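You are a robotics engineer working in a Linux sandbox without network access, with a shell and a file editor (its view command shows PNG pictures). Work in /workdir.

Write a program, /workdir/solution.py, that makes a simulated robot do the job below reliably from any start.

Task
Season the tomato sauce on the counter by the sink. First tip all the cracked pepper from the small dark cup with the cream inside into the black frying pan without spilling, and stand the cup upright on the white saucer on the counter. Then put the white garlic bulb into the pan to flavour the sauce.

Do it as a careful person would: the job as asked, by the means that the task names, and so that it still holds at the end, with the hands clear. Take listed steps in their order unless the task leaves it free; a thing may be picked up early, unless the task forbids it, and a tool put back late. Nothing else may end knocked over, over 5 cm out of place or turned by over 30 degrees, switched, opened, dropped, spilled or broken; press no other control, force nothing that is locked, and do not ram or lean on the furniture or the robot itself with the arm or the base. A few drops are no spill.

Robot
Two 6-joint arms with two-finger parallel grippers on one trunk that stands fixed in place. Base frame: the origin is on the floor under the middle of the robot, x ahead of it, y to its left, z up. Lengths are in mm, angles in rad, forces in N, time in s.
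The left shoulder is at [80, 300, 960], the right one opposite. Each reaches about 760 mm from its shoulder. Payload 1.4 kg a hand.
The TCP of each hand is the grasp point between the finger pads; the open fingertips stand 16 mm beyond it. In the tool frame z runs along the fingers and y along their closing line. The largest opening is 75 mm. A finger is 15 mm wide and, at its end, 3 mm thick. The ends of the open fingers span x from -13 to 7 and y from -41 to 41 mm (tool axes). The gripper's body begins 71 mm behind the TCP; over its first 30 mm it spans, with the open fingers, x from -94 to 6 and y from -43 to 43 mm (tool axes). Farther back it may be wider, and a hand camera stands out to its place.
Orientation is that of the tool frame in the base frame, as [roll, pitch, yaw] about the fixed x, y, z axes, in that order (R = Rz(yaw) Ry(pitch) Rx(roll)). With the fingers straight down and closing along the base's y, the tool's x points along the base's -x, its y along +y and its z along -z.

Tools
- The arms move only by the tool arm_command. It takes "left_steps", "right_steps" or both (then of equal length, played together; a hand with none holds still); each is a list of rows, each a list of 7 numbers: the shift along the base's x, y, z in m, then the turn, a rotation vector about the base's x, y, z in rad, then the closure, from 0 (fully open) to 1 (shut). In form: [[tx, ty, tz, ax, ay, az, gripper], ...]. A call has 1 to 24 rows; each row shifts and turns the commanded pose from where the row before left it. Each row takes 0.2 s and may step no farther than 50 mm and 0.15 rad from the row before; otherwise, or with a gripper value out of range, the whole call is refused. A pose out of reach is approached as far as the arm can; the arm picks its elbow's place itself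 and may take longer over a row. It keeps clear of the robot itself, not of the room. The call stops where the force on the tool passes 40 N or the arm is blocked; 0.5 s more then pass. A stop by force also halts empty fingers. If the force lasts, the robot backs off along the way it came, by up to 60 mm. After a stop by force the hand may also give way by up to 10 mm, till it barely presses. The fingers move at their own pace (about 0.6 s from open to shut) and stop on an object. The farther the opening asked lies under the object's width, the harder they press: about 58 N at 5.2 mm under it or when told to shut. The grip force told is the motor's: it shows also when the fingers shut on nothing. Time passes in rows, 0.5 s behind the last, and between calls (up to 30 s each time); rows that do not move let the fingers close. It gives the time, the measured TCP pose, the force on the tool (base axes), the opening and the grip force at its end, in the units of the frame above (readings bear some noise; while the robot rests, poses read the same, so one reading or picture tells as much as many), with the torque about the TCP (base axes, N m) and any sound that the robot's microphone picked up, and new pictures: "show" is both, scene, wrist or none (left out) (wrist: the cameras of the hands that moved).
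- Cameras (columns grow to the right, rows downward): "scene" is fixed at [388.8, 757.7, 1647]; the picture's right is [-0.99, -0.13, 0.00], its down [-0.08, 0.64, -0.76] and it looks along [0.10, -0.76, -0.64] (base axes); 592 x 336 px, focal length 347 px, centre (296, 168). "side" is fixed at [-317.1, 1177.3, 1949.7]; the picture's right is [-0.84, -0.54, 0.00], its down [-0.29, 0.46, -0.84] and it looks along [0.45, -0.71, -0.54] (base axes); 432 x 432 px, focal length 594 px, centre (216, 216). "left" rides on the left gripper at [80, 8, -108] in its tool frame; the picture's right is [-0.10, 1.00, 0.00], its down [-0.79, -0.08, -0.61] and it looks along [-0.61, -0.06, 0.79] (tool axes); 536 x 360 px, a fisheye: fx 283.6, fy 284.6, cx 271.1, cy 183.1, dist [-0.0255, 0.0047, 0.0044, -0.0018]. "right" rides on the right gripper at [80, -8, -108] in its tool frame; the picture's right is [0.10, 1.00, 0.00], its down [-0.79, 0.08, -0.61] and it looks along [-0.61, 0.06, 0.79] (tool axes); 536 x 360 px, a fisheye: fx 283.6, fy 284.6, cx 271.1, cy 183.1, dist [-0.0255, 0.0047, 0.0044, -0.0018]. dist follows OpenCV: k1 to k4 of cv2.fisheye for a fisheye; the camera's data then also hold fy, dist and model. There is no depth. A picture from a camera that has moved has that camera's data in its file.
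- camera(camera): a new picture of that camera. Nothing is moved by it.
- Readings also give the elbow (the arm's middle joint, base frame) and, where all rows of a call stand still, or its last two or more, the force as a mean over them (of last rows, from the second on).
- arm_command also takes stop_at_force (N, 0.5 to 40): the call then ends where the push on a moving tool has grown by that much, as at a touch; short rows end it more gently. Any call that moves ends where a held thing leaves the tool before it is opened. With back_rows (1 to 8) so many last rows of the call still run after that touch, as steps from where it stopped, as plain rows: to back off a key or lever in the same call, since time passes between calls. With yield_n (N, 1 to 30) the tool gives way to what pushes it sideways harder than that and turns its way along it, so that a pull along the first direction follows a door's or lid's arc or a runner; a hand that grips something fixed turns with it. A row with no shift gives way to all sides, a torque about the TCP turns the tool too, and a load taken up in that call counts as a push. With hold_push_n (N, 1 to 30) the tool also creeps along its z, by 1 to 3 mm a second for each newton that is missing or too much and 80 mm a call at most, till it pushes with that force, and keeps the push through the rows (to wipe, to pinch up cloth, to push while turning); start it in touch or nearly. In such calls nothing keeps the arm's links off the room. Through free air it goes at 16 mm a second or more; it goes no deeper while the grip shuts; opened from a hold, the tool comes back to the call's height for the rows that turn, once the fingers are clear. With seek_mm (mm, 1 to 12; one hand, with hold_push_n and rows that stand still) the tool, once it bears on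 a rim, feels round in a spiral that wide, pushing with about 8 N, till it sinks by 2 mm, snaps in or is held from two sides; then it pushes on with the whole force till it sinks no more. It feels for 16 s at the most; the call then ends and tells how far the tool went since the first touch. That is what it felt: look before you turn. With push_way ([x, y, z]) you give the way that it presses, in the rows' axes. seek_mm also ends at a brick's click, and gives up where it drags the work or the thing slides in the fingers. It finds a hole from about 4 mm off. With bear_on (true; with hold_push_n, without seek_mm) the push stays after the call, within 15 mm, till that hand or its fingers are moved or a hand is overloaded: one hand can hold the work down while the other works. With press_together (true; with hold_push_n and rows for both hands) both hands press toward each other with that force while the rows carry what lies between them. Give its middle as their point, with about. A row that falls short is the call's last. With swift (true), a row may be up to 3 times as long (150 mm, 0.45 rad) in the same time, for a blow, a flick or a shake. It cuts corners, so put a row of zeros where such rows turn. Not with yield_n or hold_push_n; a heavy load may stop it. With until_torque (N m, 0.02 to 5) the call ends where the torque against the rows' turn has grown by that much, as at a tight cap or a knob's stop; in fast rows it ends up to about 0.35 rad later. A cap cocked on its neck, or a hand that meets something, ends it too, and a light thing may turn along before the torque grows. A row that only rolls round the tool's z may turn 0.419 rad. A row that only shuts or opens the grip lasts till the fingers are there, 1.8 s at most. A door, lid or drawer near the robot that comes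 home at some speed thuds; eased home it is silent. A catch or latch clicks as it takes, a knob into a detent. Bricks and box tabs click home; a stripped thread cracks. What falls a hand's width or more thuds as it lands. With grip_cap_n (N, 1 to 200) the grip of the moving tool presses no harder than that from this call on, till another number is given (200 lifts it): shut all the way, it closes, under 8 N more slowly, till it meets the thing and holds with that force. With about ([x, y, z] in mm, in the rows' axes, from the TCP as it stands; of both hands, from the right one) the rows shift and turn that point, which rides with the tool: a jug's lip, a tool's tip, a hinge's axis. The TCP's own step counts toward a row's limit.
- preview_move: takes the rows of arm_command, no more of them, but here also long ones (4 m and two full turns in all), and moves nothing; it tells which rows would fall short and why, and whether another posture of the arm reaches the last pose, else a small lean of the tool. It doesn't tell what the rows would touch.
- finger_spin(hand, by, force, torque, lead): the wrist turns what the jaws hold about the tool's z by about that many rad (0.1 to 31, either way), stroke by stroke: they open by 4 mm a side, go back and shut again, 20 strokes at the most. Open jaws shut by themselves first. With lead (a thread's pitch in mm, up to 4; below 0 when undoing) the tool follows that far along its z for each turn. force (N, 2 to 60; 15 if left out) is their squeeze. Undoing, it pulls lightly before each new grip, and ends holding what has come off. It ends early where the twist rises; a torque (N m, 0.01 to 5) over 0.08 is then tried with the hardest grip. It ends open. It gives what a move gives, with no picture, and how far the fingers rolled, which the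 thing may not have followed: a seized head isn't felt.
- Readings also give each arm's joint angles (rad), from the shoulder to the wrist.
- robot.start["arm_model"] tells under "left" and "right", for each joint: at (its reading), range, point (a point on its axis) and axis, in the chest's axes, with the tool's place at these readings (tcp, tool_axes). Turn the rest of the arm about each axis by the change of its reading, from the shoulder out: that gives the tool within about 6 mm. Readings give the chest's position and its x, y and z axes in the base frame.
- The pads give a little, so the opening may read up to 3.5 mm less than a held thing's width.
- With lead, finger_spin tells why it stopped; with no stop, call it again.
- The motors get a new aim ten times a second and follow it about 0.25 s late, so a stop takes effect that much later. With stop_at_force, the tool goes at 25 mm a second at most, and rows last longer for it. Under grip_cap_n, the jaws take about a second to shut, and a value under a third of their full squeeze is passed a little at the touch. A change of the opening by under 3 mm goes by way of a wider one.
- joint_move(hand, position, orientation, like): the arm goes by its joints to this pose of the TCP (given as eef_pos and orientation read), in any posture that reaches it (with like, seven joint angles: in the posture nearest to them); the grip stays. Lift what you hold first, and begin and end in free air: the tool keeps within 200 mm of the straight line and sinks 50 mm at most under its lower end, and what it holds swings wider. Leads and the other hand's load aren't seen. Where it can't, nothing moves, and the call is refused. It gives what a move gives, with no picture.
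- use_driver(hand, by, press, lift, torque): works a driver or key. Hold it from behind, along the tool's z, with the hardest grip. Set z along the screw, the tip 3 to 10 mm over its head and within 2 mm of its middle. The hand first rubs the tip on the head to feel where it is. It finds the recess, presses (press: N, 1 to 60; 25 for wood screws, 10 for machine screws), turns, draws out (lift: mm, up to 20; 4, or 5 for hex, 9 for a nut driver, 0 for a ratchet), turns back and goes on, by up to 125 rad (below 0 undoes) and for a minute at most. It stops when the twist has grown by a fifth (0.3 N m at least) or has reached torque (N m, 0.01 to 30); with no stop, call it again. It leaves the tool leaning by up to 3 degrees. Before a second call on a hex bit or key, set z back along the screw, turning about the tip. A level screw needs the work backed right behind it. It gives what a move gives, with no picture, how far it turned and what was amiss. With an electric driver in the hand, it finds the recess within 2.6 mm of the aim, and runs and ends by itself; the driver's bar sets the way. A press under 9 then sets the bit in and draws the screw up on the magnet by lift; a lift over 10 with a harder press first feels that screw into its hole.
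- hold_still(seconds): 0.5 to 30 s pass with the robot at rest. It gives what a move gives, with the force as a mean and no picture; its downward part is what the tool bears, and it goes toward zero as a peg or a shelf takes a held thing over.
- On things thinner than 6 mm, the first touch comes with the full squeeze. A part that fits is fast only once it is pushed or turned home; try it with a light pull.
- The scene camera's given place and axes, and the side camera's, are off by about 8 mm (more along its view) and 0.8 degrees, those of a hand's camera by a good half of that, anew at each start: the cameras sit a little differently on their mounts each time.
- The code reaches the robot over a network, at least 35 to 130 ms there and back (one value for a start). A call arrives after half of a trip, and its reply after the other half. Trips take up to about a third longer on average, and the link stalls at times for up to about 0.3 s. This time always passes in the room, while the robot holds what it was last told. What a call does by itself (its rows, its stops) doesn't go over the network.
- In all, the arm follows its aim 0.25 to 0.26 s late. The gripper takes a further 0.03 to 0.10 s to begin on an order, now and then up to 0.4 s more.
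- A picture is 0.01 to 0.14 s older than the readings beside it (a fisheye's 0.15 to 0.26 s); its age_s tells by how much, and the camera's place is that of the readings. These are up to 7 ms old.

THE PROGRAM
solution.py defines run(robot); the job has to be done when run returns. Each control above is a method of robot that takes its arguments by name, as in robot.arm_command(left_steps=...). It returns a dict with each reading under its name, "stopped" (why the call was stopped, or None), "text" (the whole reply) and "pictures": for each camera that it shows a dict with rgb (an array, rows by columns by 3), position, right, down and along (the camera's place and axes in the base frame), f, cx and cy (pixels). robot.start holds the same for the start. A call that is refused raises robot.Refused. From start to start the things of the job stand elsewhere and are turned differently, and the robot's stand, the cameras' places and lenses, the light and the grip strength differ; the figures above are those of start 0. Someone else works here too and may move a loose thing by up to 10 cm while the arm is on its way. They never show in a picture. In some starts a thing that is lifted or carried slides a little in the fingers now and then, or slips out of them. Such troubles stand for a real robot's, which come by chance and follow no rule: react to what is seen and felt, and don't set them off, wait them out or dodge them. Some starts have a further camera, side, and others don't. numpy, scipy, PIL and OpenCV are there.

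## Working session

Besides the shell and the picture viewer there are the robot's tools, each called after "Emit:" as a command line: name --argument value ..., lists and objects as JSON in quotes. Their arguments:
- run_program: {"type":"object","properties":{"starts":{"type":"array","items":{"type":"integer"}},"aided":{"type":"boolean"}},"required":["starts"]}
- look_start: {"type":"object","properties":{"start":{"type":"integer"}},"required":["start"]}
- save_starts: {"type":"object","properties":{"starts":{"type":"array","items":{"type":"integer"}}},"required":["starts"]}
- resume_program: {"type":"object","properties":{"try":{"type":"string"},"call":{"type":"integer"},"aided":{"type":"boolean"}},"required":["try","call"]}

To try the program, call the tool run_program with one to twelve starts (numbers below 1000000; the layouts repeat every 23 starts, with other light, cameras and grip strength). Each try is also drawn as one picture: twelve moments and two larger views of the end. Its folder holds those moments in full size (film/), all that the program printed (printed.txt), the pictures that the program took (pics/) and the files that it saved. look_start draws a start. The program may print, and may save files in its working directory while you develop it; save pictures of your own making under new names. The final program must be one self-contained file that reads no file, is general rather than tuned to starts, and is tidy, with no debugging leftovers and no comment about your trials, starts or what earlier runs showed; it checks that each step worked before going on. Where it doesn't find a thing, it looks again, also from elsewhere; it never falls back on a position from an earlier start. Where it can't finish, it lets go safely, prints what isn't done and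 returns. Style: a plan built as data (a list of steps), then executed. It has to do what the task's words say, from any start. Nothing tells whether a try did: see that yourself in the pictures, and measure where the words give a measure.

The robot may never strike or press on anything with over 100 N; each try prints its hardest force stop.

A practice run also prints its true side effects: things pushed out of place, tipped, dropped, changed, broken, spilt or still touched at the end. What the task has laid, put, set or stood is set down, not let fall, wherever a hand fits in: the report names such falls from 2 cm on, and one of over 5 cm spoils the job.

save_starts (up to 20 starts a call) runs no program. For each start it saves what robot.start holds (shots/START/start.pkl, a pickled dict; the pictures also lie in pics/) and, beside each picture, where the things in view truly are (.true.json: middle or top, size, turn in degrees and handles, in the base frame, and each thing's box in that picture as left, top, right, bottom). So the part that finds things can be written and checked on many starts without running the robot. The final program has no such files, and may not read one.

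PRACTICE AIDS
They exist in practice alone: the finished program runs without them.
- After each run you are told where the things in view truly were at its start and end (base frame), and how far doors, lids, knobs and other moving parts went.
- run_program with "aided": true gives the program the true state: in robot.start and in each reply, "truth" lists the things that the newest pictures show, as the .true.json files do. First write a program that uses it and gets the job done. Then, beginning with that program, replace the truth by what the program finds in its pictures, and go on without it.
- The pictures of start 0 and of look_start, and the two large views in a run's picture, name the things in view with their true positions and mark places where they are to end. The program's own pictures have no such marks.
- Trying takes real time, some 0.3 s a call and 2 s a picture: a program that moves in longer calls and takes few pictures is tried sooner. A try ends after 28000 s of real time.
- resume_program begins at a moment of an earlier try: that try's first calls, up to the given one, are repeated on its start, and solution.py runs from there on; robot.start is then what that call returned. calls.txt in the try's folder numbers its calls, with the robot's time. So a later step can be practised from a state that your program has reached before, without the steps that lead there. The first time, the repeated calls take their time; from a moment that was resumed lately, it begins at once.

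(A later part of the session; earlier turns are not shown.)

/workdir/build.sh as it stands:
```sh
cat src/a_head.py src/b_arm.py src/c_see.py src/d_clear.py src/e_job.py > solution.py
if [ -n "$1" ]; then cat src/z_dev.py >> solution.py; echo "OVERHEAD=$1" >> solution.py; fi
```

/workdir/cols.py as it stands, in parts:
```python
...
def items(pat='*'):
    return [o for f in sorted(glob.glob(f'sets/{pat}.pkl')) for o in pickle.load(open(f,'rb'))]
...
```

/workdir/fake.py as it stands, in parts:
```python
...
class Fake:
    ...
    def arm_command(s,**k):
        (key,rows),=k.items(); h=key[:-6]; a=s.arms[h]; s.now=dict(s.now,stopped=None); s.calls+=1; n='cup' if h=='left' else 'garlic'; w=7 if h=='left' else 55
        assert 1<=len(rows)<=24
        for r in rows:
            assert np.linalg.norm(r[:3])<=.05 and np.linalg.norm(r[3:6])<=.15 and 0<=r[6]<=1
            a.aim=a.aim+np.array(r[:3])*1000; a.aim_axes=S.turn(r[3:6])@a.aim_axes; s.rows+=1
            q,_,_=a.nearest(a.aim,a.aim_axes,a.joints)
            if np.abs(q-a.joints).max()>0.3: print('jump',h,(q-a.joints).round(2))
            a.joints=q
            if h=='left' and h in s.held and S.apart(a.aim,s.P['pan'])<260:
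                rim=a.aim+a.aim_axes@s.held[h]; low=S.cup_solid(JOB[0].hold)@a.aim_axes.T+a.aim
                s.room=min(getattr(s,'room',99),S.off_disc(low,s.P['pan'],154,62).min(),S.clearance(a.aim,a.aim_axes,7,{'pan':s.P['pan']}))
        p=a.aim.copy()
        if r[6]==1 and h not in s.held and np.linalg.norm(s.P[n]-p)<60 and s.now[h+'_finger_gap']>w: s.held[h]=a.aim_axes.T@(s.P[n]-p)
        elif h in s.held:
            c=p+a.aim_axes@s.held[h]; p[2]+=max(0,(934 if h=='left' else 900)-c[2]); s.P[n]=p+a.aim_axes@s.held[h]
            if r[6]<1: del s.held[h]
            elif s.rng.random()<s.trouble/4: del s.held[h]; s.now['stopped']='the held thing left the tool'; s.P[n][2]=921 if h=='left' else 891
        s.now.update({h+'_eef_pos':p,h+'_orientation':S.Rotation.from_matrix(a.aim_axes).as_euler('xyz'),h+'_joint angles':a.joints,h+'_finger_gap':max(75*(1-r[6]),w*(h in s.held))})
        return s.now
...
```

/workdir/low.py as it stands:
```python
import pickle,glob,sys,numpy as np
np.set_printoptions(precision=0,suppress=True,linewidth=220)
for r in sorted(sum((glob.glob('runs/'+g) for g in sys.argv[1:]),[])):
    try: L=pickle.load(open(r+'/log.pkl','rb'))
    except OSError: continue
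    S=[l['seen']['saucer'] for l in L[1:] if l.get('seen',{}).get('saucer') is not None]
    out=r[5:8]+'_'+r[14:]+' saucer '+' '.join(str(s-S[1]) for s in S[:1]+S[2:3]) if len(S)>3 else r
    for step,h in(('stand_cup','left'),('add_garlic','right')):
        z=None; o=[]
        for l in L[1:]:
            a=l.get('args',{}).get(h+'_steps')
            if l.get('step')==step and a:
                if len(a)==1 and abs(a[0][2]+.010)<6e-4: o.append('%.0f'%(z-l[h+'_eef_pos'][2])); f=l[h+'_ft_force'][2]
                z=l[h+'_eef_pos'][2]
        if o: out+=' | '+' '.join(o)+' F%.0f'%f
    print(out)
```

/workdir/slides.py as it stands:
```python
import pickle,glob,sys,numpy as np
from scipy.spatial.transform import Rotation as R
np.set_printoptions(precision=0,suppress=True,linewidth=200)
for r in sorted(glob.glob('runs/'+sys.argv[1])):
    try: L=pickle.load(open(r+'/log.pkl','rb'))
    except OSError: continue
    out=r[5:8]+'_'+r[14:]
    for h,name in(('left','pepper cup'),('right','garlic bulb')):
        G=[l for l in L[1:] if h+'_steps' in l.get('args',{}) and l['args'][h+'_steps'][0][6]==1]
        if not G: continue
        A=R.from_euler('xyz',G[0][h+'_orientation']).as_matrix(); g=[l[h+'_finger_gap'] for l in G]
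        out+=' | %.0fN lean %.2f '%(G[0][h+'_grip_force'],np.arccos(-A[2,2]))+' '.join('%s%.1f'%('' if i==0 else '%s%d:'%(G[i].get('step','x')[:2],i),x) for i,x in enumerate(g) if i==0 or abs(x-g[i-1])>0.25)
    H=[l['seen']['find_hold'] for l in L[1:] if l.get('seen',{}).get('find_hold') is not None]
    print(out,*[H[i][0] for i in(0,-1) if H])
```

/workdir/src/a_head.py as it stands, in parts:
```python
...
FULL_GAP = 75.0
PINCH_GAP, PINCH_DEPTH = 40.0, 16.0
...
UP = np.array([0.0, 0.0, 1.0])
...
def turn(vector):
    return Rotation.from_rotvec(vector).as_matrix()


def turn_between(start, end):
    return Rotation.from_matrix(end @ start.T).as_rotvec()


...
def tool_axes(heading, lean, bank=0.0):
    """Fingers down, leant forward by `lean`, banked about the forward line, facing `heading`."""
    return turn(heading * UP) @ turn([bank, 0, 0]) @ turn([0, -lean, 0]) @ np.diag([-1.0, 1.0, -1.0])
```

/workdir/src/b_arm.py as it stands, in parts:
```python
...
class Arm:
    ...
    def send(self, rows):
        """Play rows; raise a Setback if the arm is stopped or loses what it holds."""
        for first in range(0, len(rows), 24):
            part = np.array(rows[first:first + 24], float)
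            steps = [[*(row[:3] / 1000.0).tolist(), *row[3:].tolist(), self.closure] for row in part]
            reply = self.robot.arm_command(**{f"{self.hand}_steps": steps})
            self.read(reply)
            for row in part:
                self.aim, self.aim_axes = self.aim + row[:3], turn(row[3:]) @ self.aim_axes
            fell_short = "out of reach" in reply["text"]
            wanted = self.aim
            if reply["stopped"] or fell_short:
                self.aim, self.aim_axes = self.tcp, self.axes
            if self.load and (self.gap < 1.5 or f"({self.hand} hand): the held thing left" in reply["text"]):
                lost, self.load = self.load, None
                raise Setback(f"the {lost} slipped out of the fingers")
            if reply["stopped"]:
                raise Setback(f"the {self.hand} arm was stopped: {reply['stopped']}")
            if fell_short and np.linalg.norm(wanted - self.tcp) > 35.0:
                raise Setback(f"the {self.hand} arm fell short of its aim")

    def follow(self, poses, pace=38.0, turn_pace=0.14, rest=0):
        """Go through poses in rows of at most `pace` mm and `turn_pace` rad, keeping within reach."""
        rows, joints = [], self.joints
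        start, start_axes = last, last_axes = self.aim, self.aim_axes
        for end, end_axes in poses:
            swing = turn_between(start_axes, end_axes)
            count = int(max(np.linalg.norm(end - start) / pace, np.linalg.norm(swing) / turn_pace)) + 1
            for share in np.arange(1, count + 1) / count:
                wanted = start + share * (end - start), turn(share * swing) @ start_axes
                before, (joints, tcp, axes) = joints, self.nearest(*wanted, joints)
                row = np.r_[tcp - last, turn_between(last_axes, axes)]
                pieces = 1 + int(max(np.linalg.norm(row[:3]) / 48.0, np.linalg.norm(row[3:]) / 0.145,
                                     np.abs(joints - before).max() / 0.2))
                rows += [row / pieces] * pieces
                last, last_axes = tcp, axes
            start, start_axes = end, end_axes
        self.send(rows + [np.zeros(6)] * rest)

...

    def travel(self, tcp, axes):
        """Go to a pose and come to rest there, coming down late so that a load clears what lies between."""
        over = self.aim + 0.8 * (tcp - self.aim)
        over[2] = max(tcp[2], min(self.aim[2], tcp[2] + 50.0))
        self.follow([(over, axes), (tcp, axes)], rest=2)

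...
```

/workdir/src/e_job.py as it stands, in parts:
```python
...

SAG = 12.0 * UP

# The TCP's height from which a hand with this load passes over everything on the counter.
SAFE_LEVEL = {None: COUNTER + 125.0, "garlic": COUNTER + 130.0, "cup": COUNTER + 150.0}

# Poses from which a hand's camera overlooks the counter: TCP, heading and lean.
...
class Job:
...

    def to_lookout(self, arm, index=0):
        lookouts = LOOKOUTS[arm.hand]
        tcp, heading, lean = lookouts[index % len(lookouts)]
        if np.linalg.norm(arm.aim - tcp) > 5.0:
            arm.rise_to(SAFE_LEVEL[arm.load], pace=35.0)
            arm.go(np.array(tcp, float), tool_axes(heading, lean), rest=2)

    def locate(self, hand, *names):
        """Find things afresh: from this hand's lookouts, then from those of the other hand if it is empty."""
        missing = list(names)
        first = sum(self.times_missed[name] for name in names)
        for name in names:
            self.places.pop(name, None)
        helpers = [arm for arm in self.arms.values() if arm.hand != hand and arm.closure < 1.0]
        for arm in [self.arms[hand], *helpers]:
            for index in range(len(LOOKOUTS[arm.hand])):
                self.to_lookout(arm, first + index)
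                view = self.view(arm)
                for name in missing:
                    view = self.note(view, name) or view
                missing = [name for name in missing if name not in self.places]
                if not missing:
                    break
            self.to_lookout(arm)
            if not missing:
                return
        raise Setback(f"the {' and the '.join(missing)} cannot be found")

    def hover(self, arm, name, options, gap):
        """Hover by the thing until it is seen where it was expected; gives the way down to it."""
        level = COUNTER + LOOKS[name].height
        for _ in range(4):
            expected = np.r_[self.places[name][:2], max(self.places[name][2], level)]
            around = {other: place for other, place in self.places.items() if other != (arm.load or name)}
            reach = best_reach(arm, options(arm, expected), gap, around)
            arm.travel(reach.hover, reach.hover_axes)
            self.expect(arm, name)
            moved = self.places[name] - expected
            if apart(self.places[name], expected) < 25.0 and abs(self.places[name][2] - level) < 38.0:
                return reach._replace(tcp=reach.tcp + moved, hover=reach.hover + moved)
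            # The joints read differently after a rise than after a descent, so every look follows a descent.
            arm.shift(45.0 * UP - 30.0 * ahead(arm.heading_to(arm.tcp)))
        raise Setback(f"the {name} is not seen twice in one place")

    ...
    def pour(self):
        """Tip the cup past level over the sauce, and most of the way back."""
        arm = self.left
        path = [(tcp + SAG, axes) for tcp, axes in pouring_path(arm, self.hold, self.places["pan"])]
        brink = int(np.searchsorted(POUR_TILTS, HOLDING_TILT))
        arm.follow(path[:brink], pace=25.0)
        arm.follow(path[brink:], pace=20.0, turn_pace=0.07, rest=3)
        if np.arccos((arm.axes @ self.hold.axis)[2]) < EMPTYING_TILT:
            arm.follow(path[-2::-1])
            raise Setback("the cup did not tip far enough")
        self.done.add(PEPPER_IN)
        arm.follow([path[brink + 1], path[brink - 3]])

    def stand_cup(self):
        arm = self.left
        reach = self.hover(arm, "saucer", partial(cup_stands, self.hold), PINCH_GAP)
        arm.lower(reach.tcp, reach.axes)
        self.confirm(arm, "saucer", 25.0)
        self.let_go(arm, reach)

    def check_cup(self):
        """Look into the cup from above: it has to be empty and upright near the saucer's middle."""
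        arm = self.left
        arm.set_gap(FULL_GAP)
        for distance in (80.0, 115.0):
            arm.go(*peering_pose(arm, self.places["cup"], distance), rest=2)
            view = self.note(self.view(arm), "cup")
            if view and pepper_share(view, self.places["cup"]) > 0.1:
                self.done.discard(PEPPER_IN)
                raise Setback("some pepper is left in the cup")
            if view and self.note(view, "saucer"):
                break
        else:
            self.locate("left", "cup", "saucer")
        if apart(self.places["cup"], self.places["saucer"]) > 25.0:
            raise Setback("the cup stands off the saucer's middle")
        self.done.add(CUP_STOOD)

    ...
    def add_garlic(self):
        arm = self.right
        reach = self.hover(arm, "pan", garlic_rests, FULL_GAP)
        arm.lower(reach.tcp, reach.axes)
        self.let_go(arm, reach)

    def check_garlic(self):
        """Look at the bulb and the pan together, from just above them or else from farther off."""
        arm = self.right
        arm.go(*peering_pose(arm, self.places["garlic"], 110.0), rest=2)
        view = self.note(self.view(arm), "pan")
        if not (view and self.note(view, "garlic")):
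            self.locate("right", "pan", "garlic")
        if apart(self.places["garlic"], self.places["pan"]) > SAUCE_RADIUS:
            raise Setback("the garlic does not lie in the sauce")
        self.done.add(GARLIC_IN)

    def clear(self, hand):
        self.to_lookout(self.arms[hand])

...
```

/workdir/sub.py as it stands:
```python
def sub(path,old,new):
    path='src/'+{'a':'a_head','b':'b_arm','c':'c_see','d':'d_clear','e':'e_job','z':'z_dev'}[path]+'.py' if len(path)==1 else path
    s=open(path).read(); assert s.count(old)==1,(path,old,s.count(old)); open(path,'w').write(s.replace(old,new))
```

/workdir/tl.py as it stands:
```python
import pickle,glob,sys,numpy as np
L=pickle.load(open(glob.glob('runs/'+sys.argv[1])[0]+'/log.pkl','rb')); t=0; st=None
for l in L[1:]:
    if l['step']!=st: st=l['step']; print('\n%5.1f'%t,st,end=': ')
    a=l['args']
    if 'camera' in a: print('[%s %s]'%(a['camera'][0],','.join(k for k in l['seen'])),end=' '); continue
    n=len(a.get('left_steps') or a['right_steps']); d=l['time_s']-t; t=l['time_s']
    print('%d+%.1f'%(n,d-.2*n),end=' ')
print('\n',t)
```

View /workdir/v/a.png

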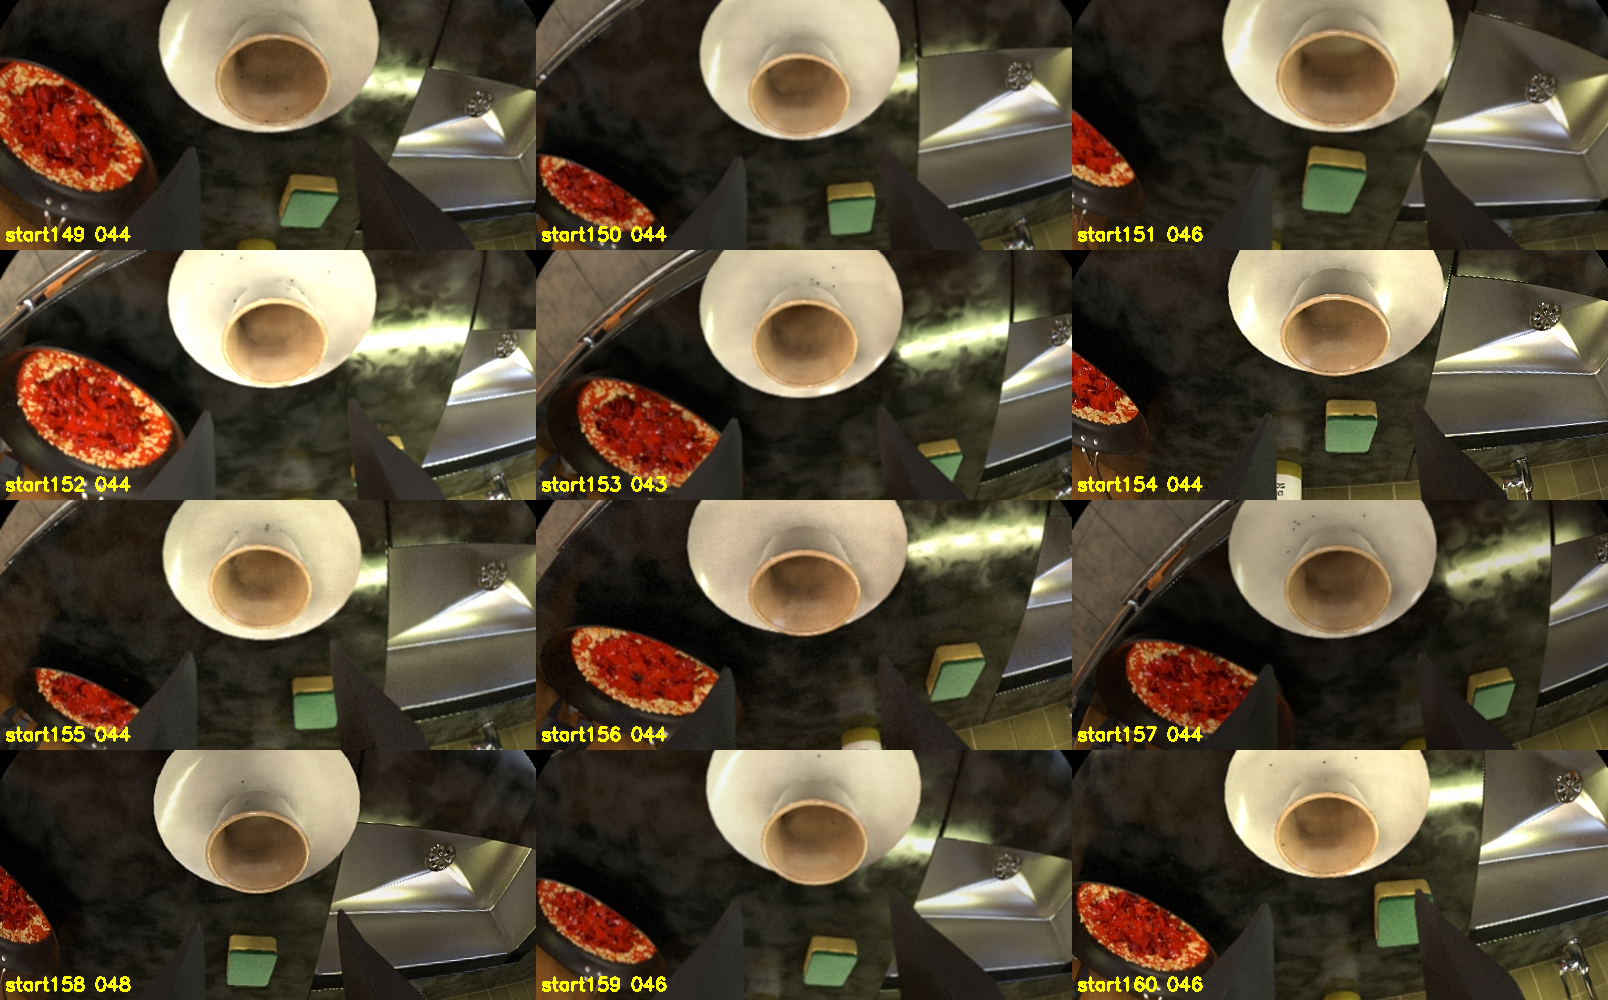

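View /workdir/v/b.png

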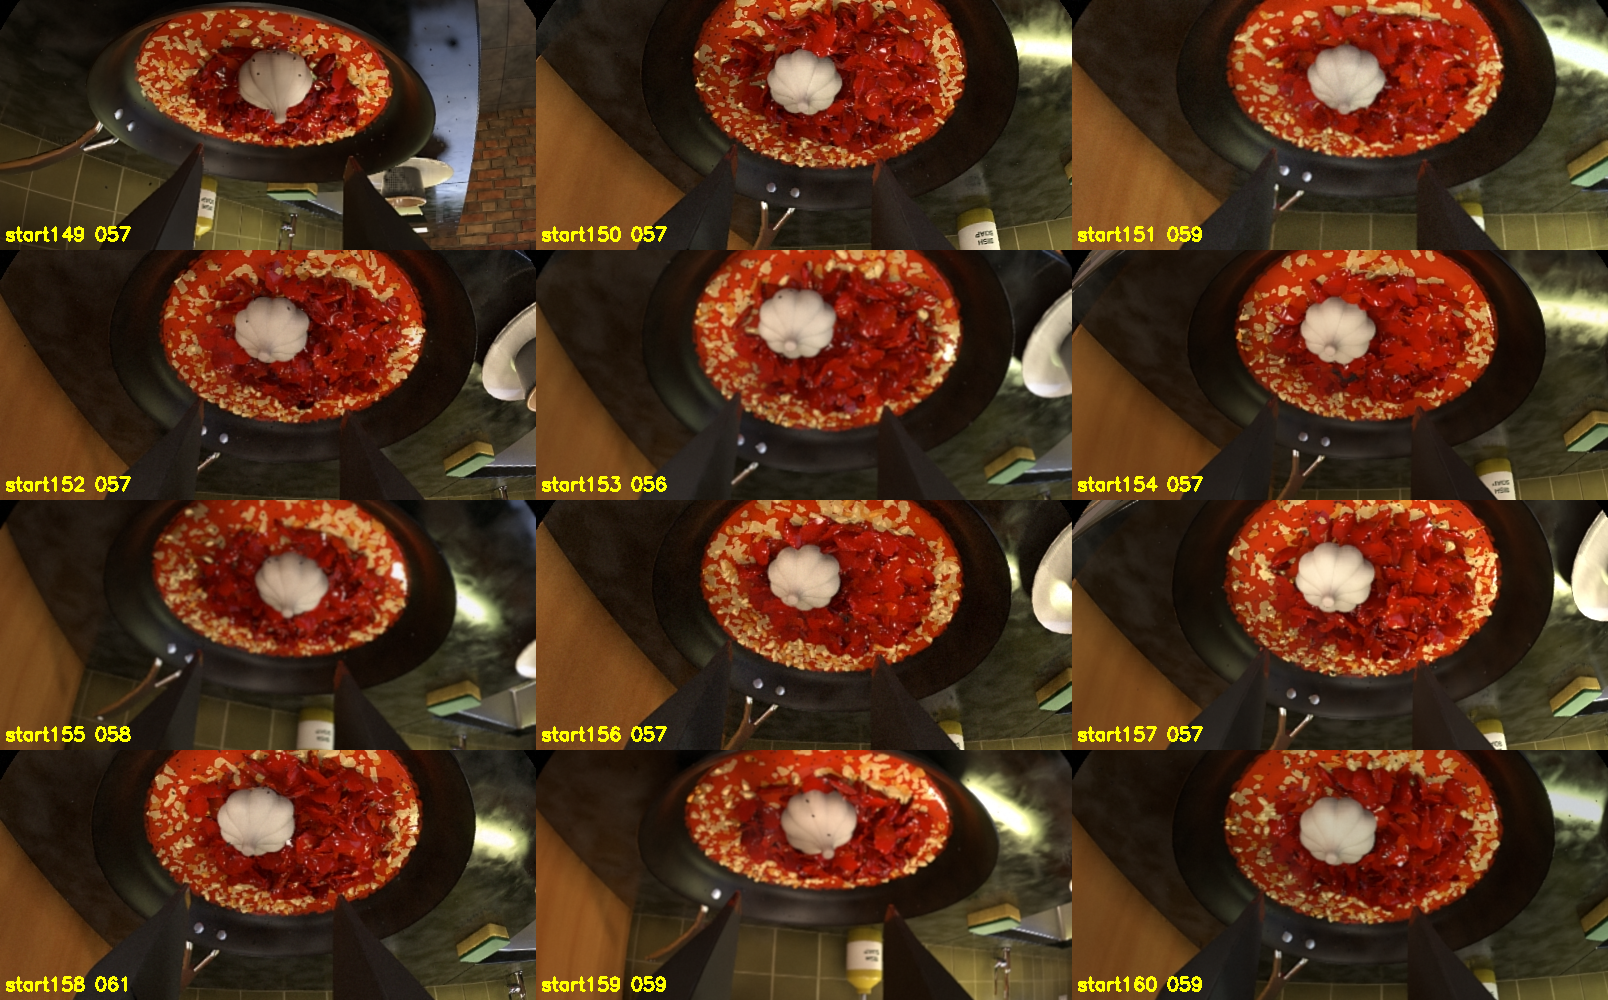

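View /workdir/runs/039_start157/film.png

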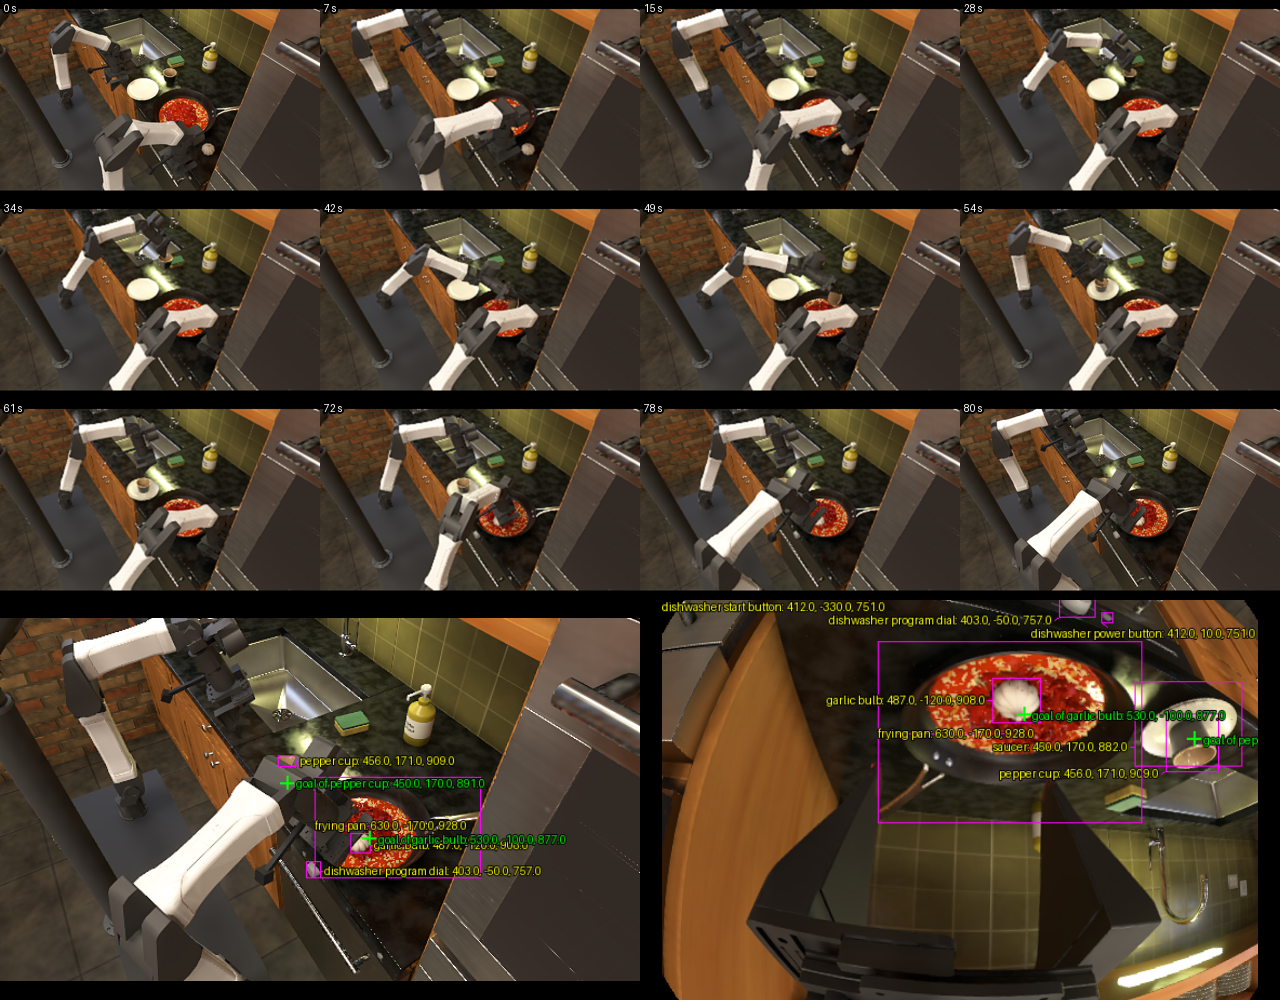

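```bash
cd /workdir && for r in runs/02[3-9]_* runs/03[0-5]_*; do echo -n "${r:5:3}_${r:14} $(grep -v '^Done\|^NOT' $r/printed.txt | head -1 | cut -c1-70); "; done; echo; cat src/x_pours.py; cat churn.py
```

```text
023_146 Traceback (most recent call last):; 023_147 Traceback (most recent call last):; 024_118 Could not pick up the cup: the cup slid down to the fingertips.; 024_120 {'off': (0, -115, 0), 'pace': 0.035, 'sweep': (0, 0, 0), 'pause': 0}; 024_125 {'off': (0, -115, 0), 'pace': 0.035, 'sweep': (0, 0, 0), 'pause': 0}; 024_129 {'off': (0, 0, 0), 'pace': 0.01, 'sweep': (0, 0, 0), 'pause': 0}; 024_134 {'off': (0, -30, 0), 'pace': 0.035, 'sweep': (0, -130, 0), 'pause': 0}; 024_140 {'off': (0, 0, 0), 'pace': 0.01, 'sweep': (0, 0, 0), 'pause': 0}; 024_146 {'off': (0, -115, 0), 'pace': 0.035, 'sweep': (0, 0, 0), 'pause': 0}; 025_125 {'pace': 0.14, 'off': (0, -30, 0)}; 025_129 {'pace': 0.14, 'off': (0, -30, 0)}; 025_134 {'pace': 0.14, 'off': (0, -30, 0)}; 025_137 Could not pick up the cup: the cup slid down to the fingertips.; 025_140 {'pace': 0.14, 'off': (0, -30, 0)}; 025_141 {'pause': 1}; 025_146 {'pace': 0.14, 'off': (0, -30, 0)}; 026_120 {}; 026_125 {'off': (0, -135, 0)}; 026_129 {'off': (0, 0, -25)}; 026_134 {'off': (-25, -112, 0)}; 026_140 {'off': (0, 0, -25)}; 026_141 {'off': (0, 0, 50)}; 026_146 {'off': (0, -135, 0)}; 027_125 {'to': 'saucer'}; 027_129 {'to': 'saucer'}; 027_134 {'cap': 15}; 027_140 {'cap': 15}; 027_146 {'to': 'cup', 'pause': 1}; 028_125 {'off': (0, -30, 35)}; 028_134 {'off': (0, -30, 80)}; 028_140 {'off': (0, -30, 80)}; 028_141 {'off': (0, -30, -25)}; 028_146 {'off': (0, -30, 35)}; 029_125 {'off': (25, -35, 0)}; 029_146 {'off': (25, -35, 0)}; 030_129 {'to': 'saucer', 'off': (25, -35, 30), 'sweep': (0, -90, 0), 'pace': 0; 030_146 {'off': (25, -35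, 0), 'waits': (0, 2, 3, 4)}; 031_125 5.7 4.3 3.7 4.4 4.8 4.8 3.6 3.8 3.6 4.4 3.6 5.8 4.0 4.4 {'off': (25, -; 031_129 {'off': (25, -35, 0), 'depth': 21.0, 'delay': 1.7}; 031_134 {'off': (25, -35, 0), 'depth': 10.0, 'delay': 3.3}; 031_140 4.7 6.0 3.6 5.9 3.3 5.5 3.9 3.4 3.4 4.5 3.4 4.2 3.2 3.4 {'off': (25, -; 031_146 ; 032_125 {'to': 'saucer', 'off': (25, -105, -25), 'pace': 0.06}; 032_129 {'to': 'saucer', 'off': (25, -90, -25), 'pace': 0.06}; 032_134 {'to': 'saucer', 'off': (25, -80, -25), 'pace': 0.06}; 032_140 {'to': 'saucer', 'off': (25, -112, -25), 'pace': 0.06}; 032_146 {'to': 'saucer', 'off': (25, -95, -25), 'pace': 0.06}; 033_125 {'off': (25, -35, 0), 'dip': 1}; 033_140 {'off': (25, -35, 0), 'dip': 1}; 033_141 {'off': (25, -35, 0), 'dip': 1}; 033_146 {'off': (25, -35, 0), 'dip': 1}; 034_146 {'off': (10, -85, 0)}; 034_148 {'off': (10, -85, 0)}; 035_125 {'off': (25, -35, 0), 'close': 3, 'then': (10, 25), 'slow': 1}; 035_129 {'off': (25, -35, 0), 'to': 'saucer'}; 035_134 {'off': (25, -35, 0), 'close': 3, 'then': (10, 25, 200), 'slow': 1}; 035_140 {'off': (25, -35, 0), 'to': 'saucer'}; 035_141 {'off': (25, -35, 0), 'to': 'saucer'}; 035_144 {'off': (25, -35, 0), 'to': 'saucer'}; 035_146 {'off': (25, -35, 0), 'close': 3, 'then': (8,)}; 

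_ST={}
_CUPS=[(636,183),(660,208),(597,177),(610,175),(724,221),(660,184),(648,233),(723,229),(594,190),(660,176),(538,214),(660,283),(679,93),(699,225),(592,295),(560,235),(629,120),(682,70),(628,221),(634,178),(578,170),(720,170),(732,183)]
def _pour(self):
    arm, pan = self.left, self.places["pan"]; V=dict(dict(off=(0,0,0),pace=0.035,sweep=(0,0,0),pause=0,to='pan',cap=None),**_ST['v']); print(_ST['v'])
    pan=self.places[V['to']]; _ST['at']=pan+V['off']
    if not V.get('steady'): self.right.go(np.array([280.,-250,1100]),tool_axes(0.3,0.55),rest=0)
    if V['cap']:
        arm.read(self.robot.arm_command(left_steps=[[0,0,0,0,0,0,1.0]]*5,grip_cap_n=V['cap']))
    path = [(tcp + SAG, axes) for tcp, axes in pouring_path(arm, self.hold, pan+V['off'])]
    path = [(tcp+np.array(V['sweep'])*np.interp(t,[1.65,2.15],[-.5,.5])+V['off'][2]*UP*np.interp(t,[.8,1.5],[0,1]),axes) for (tcp,axes),t in zip(path,POUR_TILTS)]
    brink = int(np.searchsorted(POUR_TILTS, HOLDING_TILT))
    arm.travel(*path[0])
    arm.follow(path[1:brink], pace=25.0, rest=1)
    if V['pause']:
        for p in path[brink:]+path[-1:]*2:
            arm.follow([p], pace=20.0, turn_pace=0.035); self.robot.camera(camera='left')
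    else:
        arm.follow(path[brink:], pace=30.0, turn_pace=V['pace'], rest=4)
    self.robot.camera(camera='right')
    arm.follow(path[-2::-1])
    self.done.add(PEPPER_IN)
def _watch(self):
    s=self.places["saucer"] if _ST['v'].get('to','pan')=='pan' else at_height(_ST['at'],25.)
    self.left.go(*peering_pose(self.left, s+35*ahead(self.left.heading_to(s)), 145.0))
    self.right.go(*peering_pose(self.right, self.places["pan"]+[-15,0,0], 100.0), rest=2)
    self.robot.camera(camera='right'); self.left.wait(5); self.robot.camera(camera='right'); self.robot.camera(camera='left')
PLAN=[s._replace(action=_pour) if s.name.startswith('tip') else s for s in PLAN][:5]+[Step('watch',_watch,(),set())]
del PLAN[3]
ATTEMPTS=3
_run2=run
def run(robot):
    c=[t for t in robot.start['truth'] if t['name']=='pepper cup'][0]['centre']
    _ST['v']=_VAR[int(np.argmin([apart(c,k) for k in _CUPS]))]; _run2(robot)
GOALS=()
import glob,sys,cv2,numpy as np
for r in sorted(glob.glob('runs/'+sys.argv[1]+'_*')):
    F=sorted(glob.glob(r+'/pics/*_right.png'))[1:]
    I=[cv2.GaussianBlur(cv2.imread(f,0).astype(np.float32),(0,0),1) for f in F]
    print(r[5:],*['%.3f'%np.abs(a/a.mean()-b/b.mean())[40:140,180:360].mean() for a,b in zip(I,I[1:])],open(r+'/printed.txt').read().split('\n')[0][-100:])
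```

```bash
cd /workdir && rm -rf src_v4 && cp -r src src_v4 && python - <<'E'
from sub import sub
sub('b','''            reply = self.robot.arm_command(**{f"{self.hand}_steps": steps})
''','''            swift = bool((np.linalg.norm(part.reshape(-1, 2, 3), axis=2) > [49.0, 0.148]).any())
            reply = self.robot.arm_command(**{f"{self.hand}_steps": steps}, swift=swift)
''')
sub('b','''                pieces = 1 + int(max(np.linalg.norm(row[:3]) / 48.0, np.linalg.norm(row[3:]) / 0.145,
                                     np.abs(joints - before).max() / 0.2))
''','''                pieces = 1 + int(max(np.linalg.norm(row[:3]) / (pace + 10.0), np.linalg.norm(row[3:]) / (turn_pace + 0.05),
                                     np.abs(joints - before).max() / (turn_pace + 0.12)))
''')
sub('b','''    def travel(self, tcp, axes):
''','''    def travel(self, tcp, axes, **how):
''')
sub('b','''        self.follow([(over, axes), (tcp, axes)], rest=2)''','''        over_axes = turn(0.8 * turn_between(self.aim_axes, axes)) @ self.aim_axes
        self.follow([(over, over_axes), (tcp, axes)], rest=2, **how)''')
sub('e','''SAG = 12.0 * UP
''','''SAG = 12.0 * UP

# The pace through free air once the cup is empty.
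BRISK = {"pace": 65.0, "turn_pace": 0.24}
''')
sub('e','def hover(self, arm, name, options, gap):','def hover(self, arm, name, options, gap, **how):')
sub('e','arm.travel(reach.hover, reach.hover_axes)','arm.travel(reach.hover, reach.hover_axes, **how)')
sub('e','self.hold), PINCH_GAP)','self.hold), PINCH_GAP, **BRISK)')
sub('e','garlic_rests, FULL_GAP)','garlic_rests, FULL_GAP, **BRISK)')
sub('e','path[brink - 3]])','path[brink - 3]], **BRISK)')
sub('e','distance), rest=2)','distance), rest=2, **BRISK)')
sub('e','110.0), rest=2)','110.0), rest=1, **BRISK)')
sub('e','''    def to_lookout(self, arm, index=0):''','''    def to_lookout(self, arm, index=0, **how):''')
sub('e','tool_axes(heading, lean), rest=2)','tool_axes(heading, lean), **how)')
sub('e','self.to_lookout(arm, first + index)','self.to_lookout(arm, first + index, rest=2)')
sub('e','''            self.to_lookout(arm)
''','''            self.to_lookout(arm, rest=2)
''')
sub('e','self.to_lookout(self.arms[hand])','self.to_lookout(self.arms[hand], **BRISK)')
sub('fake.py','''        (key,rows),=k.items()''','''        lim=3 if k.pop('swift') else 1
        (key,rows),=k.items()''')
sub('fake.py','<=.05 and np.linalg.norm(r[3:6])<=.15','<=.05*lim and np.linalg.norm(r[3:6])<=.15*lim')
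sub('fake.py','.max()>0.3','.max()>0.4')
E
sh build.sh && python fake.py "range(23)" 2>&1 | awk -F'$' '{printf "%s; ", $NF}'; sh build.sh 0
```

```text
1 198 33 12 1.6 room 36; 3 190 33 12 1.7 room 36; 0 194 33 12 1.6 room 36; 1 190 33 12 1.8 room 36; 3 198 33 12 1.8 room 36; 3 189 33 12 1.6 room 36; 3 190 33 12 1.7 room 36; 3 197 33 12 1.9 room 36; 0 191 31 12 1.9 room 36; 3 192 33 12 1.7 room 36; 0 186 31 12 1.7 room 36; 5 191 33 12 1.7 room 36; 3 194 33 12 1.7 room 36; 1 197 31 12 1.7 room 36; 0 187 33 12 1.8 room 36; 2 185 33 12 1.8 room 36; 1 198 33 12 1.6 room 36; 3 194 33 12 1.8 room 36; 4 191 33 12 1.5 room 36; 0 196 33 12 1.6 room 36; 2 188 33 12 1.5 room 36; 3 195 33 12 1.9 room 36; 1 204 31 12 2.0 room 36; 
```

Emit:
run_program --starts '[146,149,159,118]' --aided true

```text
start 146: the program ran to its end; ended at 71 s after 45 calls; force stops 0; side effects: none; picture: runs/040_start146/film.png
truly, at the start (base frame, mm): pepper cup middle [594.0, 190.0, 895.0], turned 127.0 degrees; frying pan middle [590.0, -162.0, 928.0], turned -35.0 degrees; saucer middle [410.0, 178.0, 882.0], turned -90.0 degrees; garlic bulb middle [470.0, -302.0, 896.0], turned -90.0 degrees; dishwasher start button middle [312.0, -280.0, 751.0], slid to -0.0 (shut 0.0, open 2.0)
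truly, at the end (base frame, mm): pepper cup middle [411.0, 178.0, 909.0], turned 133.0 degrees; frying pan middle [590.0, -162.0, 928.0], turned -35.0 degrees; saucer middle [410.0, 178.0, 882.0], turned -90.0 degrees; garlic bulb middle [455.0, -108.0, 908.0], turned -2.0 degrees; sponge middle [650.0, 330.0, 886.0]; dishwasher program dial middle [303.0, 0.0, 757.0], turned to 0.0 degrees (shut 0.0, open 240.0)
truly, parts that move: dishwasher start button slides from 0 (shut) to 2 (open) mm: -0 at the start, -0 to -0 on the way, -0 at the end; dishwasher power button slides from 0 (shut) to 2 (open) mm: -0 at the start, -0 to -0 on the way, -0 at the end; dishwasher program dial turns from 0 (shut) to 240 (open) degrees: 0 at the start, 0 to 0 on the way, 0 at the end; dish soap pump slides from 0 (shut) to 13 (open) mm: -0 at the start, -0 to -0 on the way, -0 at the end; lower oven mode dial turns from 0 (shut) to 270 (open) degrees: 0 at the start, 0 to 0 on the way, 0 at the end
Done: the pepper is in the pan.
Done: the cup stands on the saucer.
Done: the garlic is in the pan.

start 149: the program ran to its end; ended at 72 s after 48 calls; force stops 0; side effects: none; picture: runs/040_start149/film.png
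truly, at the start (base frame, mm): pepper cup middle [660.0, 283.0, 895.0], turned -90.0 degrees; frying pan middle [690.0, -7.0, 928.0], turned -35.0 degrees; saucer middle [510.0, 333.0, 882.0], turned -90.0 degrees; garlic bulb middle [580.0, -164.0, 896.0], turned -90.0 degrees; dishwasher start button middle [412.0, -230.0, 751.0], slid to -0.0 (shut 0.0, open 2.0); dishwasher power button middle [412.0, 110.0, 751.0], slid to -0.0 (shut 0.0, open 2.0); dishwasher program dial middle [403.0, 50.0, 757.0], turned to 0.0 degrees (shut 0.0, open 240.0); lower oven mode dial middle [384.0, -529.0, 989.0], turned to 0.0 degrees (shut 0.0, open 270.0); sponge middle [750.0, 380.0, 886.0]
truly, at the end (base frame, mm): pepper cup middle [512.0, 332.0, 909.0], turned -77.0 degrees; frying pan middle [690.0, -7.0, 928.0], turned -35.0 degrees; saucer middle [510.0, 333.0, 882.0], turned -90.0 degrees; garlic bulb middle [542.0, 29.0, 908.0], turned -92.0 degrees; lower oven mode dial middle [384.0, -529.0, 989.0], turned to 0.0 degrees (shut 0.0, open 270.0); dishwasher start button middle [412.0, -230.0, 751.0], slid to -0.0 (shut 0.0, open 2.0); dishwasher power button middle [412.0, 110.0, 751.0], slid to -0.0 (shut 0.0, open 2.0); dishwasher program dial middle [403.0, 50.0, 757.0], turned to 0.0 degrees (shut 0.0, open 240.0)
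truly, parts that move: dishwasher start button slides from 0 (shut) to 2 (open) mm: -0 at the start, -0 to -0 on the way, -0 at the end; dishwasher power button slides from 0 (shut) to 2 (open) mm: -0 at the start, -0 to -0 on the way, -0 at the end; dishwasher program dial turns from 0 (shut) to 240 (open) degrees: 0 at the start, 0 to 0 on the way, 0 at the end; lower oven mode dial turns from 0 (shut) to 270 (open) degrees: 0 at the start, 0 to 0 on the way, 0 at the end; dish soap pump slides from 0 (shut) to 13 (open) mm: -0 at the start, -0 to -0 on the way, -0 at the end; dishwasher door turns from 0 (shut) to 88 (open) degrees: -0 at the start, -0 to -0 on the way, -0 at the end
Done: the pepper is in the pan.
Done: the cup stands on the saucer.
Done: the garlic is in the pan.

start 159: the program ran to its end; ended at 75 s after 49 calls; force stops 0; side effects: none; picture: runs/040_start159/film.png
truly, at the start (base frame, mm): pepper cup middle [720.0, 170.0, 895.0], turned -90.0 degrees; frying pan middle [750.0, -120.0, 928.0], turned -35.0 degrees; saucer middle [479.0, 311.0, 882.0], turned -77.0 degrees; garlic bulb middle [630.0, -260.0, 896.0], turned -90.0 degrees; dishwasher start button middle [412.0, -280.0, 751.0], slid to -0.0 (shut 0.0, open 2.0); dishwasher power button middle [412.0, 60.0, 751.0], slid to -0.0 (shut 0.0, open 2.0); lower oven mode dial middle [384.0, -579.0, 989.0], turned to 0.0 degrees (shut 0.0, open 270.0); dishwasher program dial middle [403.0, 0.0, 757.0], turned to 0.0 degrees (shut 0.0, open 240.0); sponge middle [750.0, 330.0, 886.0]
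truly, at the end (base frame, mm): pepper cup middle [489.0, 310.0, 909.0], turned -60.0 degrees; frying pan middle [750.0, -120.0, 928.0], turned -35.0 degrees; saucer middle [479.0, 311.0, 882.0], turned -77.0 degrees; garlic bulb middle [599.0, -72.0, 905.0], turned -81.0 degrees; dishwasher start button middle [412.0, -280.0, 751.0], slid to -0.0 (shut 0.0, open 2.0); lower oven mode dial middle [384.0, -579.0, 989.0], turned to 0.0 degrees (shut 0.0, open 270.0); dishwasher power button middle [412.0, 60.0, 751.0], slid to -0.0 (shut 0.0, open 2.0); dishwasher program dial middle [403.0, 0.0, 757.0], turned to 0.0 degrees (shut 0.0, open 240.0)
truly, parts that move: dishwasher start button slides from 0 (shut) to 2 (open) mm: -0 at the start, -0 to -0 on the way, -0 at the end; dishwasher power button slides from 0 (shut) to 2 (open) mm: -0 at the start, -0 to -0 on the way, -0 at the end; lower oven mode dial turns from 0 (shut) to 270 (open) degrees: 0 at the start, 0 to 0 on the way, 0 at the end; dishwasher program dial turns from 0 (shut) to 240 (open) degrees: 0 at the start, 0 to 0 on the way, 0 at the end; dish soap pump slides from 0 (shut) to 13 (open) mm: -0 at the start, -0 to -0 on the way, -0 at the end
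Done: the pepper is in the pan.
Done: the cup stands on the saucer.
Done: the garlic is in the pan.

start 118: the program ran to its end; ended at 74 s after 48 calls; force stops 0; side effects: none; picture: runs/040_start118/film.png
truly, at the start (base frame, mm): pepper cup middle [610.0, 175.0, 895.0], turned -90.0 degrees; frying pan middle [640.0, -115.0, 928.0], turned -35.0 degrees; saucer middle [460.0, 225.0, 882.0], turned -90.0 degrees; garlic bulb middle [525.0, -264.0, 896.0], turned -90.0 degrees; dishwasher start button middle [362.0, -330.0, 751.0], slid to -0.0 (shut 0.0, open 2.0); dishwasher program dial middle [353.0, -50.0, 757.0], turned to 0.0 degrees (shut 0.0, open 240.0); dishwasher power button middle [362.0, 10.0, 751.0], slid to -0.0 (shut 0.0, open 2.0); sponge middle [700.0, 280.0, 886.0]
truly, at the end (base frame, mm): pepper cup middle [468.0, 224.0, 909.0], turned -77.0 degrees; frying pan middle [640.0, -115.0, 928.0], turned -35.0 degrees; saucer middle [460.0, 225.0, 882.0], turned -90.0 degrees; garlic bulb middle [505.0, -59.0, 908.0], turned -81.0 degrees; dishwasher start button middle [362.0, -330.0, 751.0], slid to -0.0 (shut 0.0, open 2.0); dishwasher program dial middle [353.0, -50.0, 757.0], turned to 0.0 degrees (shut 0.0, open 240.0); dishwasher power button middle [362.0, 10.0, 751.0], slid to -0.0 (shut 0.0, open 2.0); sponge middle [700.0, 280.0, 886.0]
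truly, parts that move: dishwasher start button slides from 0 (shut) to 2 (open) mm: -0 at the start, -0 to -0 on the way, -0 at the end; dishwasher program dial turns from 0 (shut) to 240 (open) degrees: 0 at the start, 0 to 0 on the way, 0 at the end; dishwasher power button slides from 0 (shut) to 2 (open) mm: -0 at the start, -0 to -0 on the way, -0 at the end; dish soap pump slides from 0 (shut) to 13 (open) mm: -0 at the start, -0 to -0 on the way, -0 at the end; lower oven mode dial turns from 0 (shut) to 270 (open) degrees: 0 at the start, 0 to 0 on the way, 0 at the end; dishwasher door turns from 0 (shut) to 88 (open) degrees: -0 at the start, -0 to -0 on the way, -0 at the end
Done: the pepper is in the pan.
Done: the cup stands on the saucer.
Done: the garlic is in the pan.
```

```bash
cd /workdir && python tl.py 040_start146 | tail -9; python tl.py 040_start159 | tail -9; python low.py '040*'; python slides.py '040*'; python lips.py 40
```

```text
 31.3 bring_cup: 11+0.7 [l find_hold,pan] 
 34.2 pour: 19+1.1 21+0.6 8+0.6 
 46.1 stand_cup: 9+0.6 [l find_hold,saucer] 3+0.9 1+0.7 1+0.5 [l find_hold,saucer] 2+1.1 3+0.6 
 54.3 check_cup: 5+0.6 [l cup,find_sponge,pepper_share,saucer] 
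 55.9 lift_garlic: 5+1.2 
 58.1 add_garlic: 10+0.6 [r pan] 5+0.8 1+0.5 1+0.6 2+1.2 3+0.5 
 66.7 check_garlic: 2+0.6 [r pan,garlic,find_wall] 
 67.7 clear: 3+1.2 2+0.7 
 70.6
 32.4 bring_cup: 10+0.8 [l find_hold,pan] 
 35.2 pour: 19+1.2 21+0.6 7+0.6 
 47.0 stand_cup: 11+0.6 [l find_hold,saucer] 3+1.0 1+0.6 1+0.7 [l find_hold,saucer] 2+1.2 3+0.6 
 55.9 check_cup: 5+0.6 [l cup,find_sponge,pepper_share,saucer] 
 57.5 lift_garlic: 6+1.3 
 60.0 add_garlic: 6+0.6 [r pan] 6+1.2 1+0.6 1+0.6 1+0.7 2+0.8 4+0.6 
 69.3 check_garlic: 2+0.7 [r pan,garlic,find_wall] 
 70.4 clear: 1+1.9 5+0.6 3+0.6 
 75.3
040_118 saucer [-1. -3.  1.] [-0. -1. -0.] | 5 0 F5 | 10 7 2 F6
040_146 saucer [-3. -2.  1.] [ 1. -1. -0.] | 9 0 F5 | 6 4 F6
040_149 saucer [ 0. -8. -6.] [-0.  2. -1.] | 7 0 F3 | 8 4 F5
040_159 saucer [  4. -10.  -4.] [ 0.  2. -0.] | 1 -0 F5 | 6 3 1 F6
040_118 | 50N lean 0.73 7.9 po4:7.1 st7:6.7 | 49N lean 0.53 53.0 [ -6. -33.  -9.] [ -6. -35.  -5.]
040_146 | 58N lean 0.72 7.2 br3:6.1 | 58N lean 0.51 53.2 ad5:53.6 [-10. -35.  -3.] [ -8. -35.  -5.]
040_149 | 54N lean 0.75 8.3 pi1:8.0 po4:6.7 | 54N lean 0.46 53.1 ad5:53.4 [ -9. -34.  -7.] [-10. -38.  -3.]
040_159 | 51N lean 0.93 11.1 po4:7.0 po5:6.3 st7:6.0 | 51N lean 0.65 51.7 [-16. -36.  -7.] [ -9. -37.   0.]
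3 040_start149 [ 28. -16. 102.] 2.08 True [ 11. -11.  54.] 1.11 4.8
3 040_start159 [ 18. -25.  80.] 2.1 True [  3. -18.  42.] 1.11 4.8
4 040_start118 [  1. -10. 129.] 2.06 True [ 1. -5. 79.] 1.11 4.8
4 040_start146 [  0.  -9. 122.] 2.08 True [-4. -6. 74.] 1.1 4.8
```

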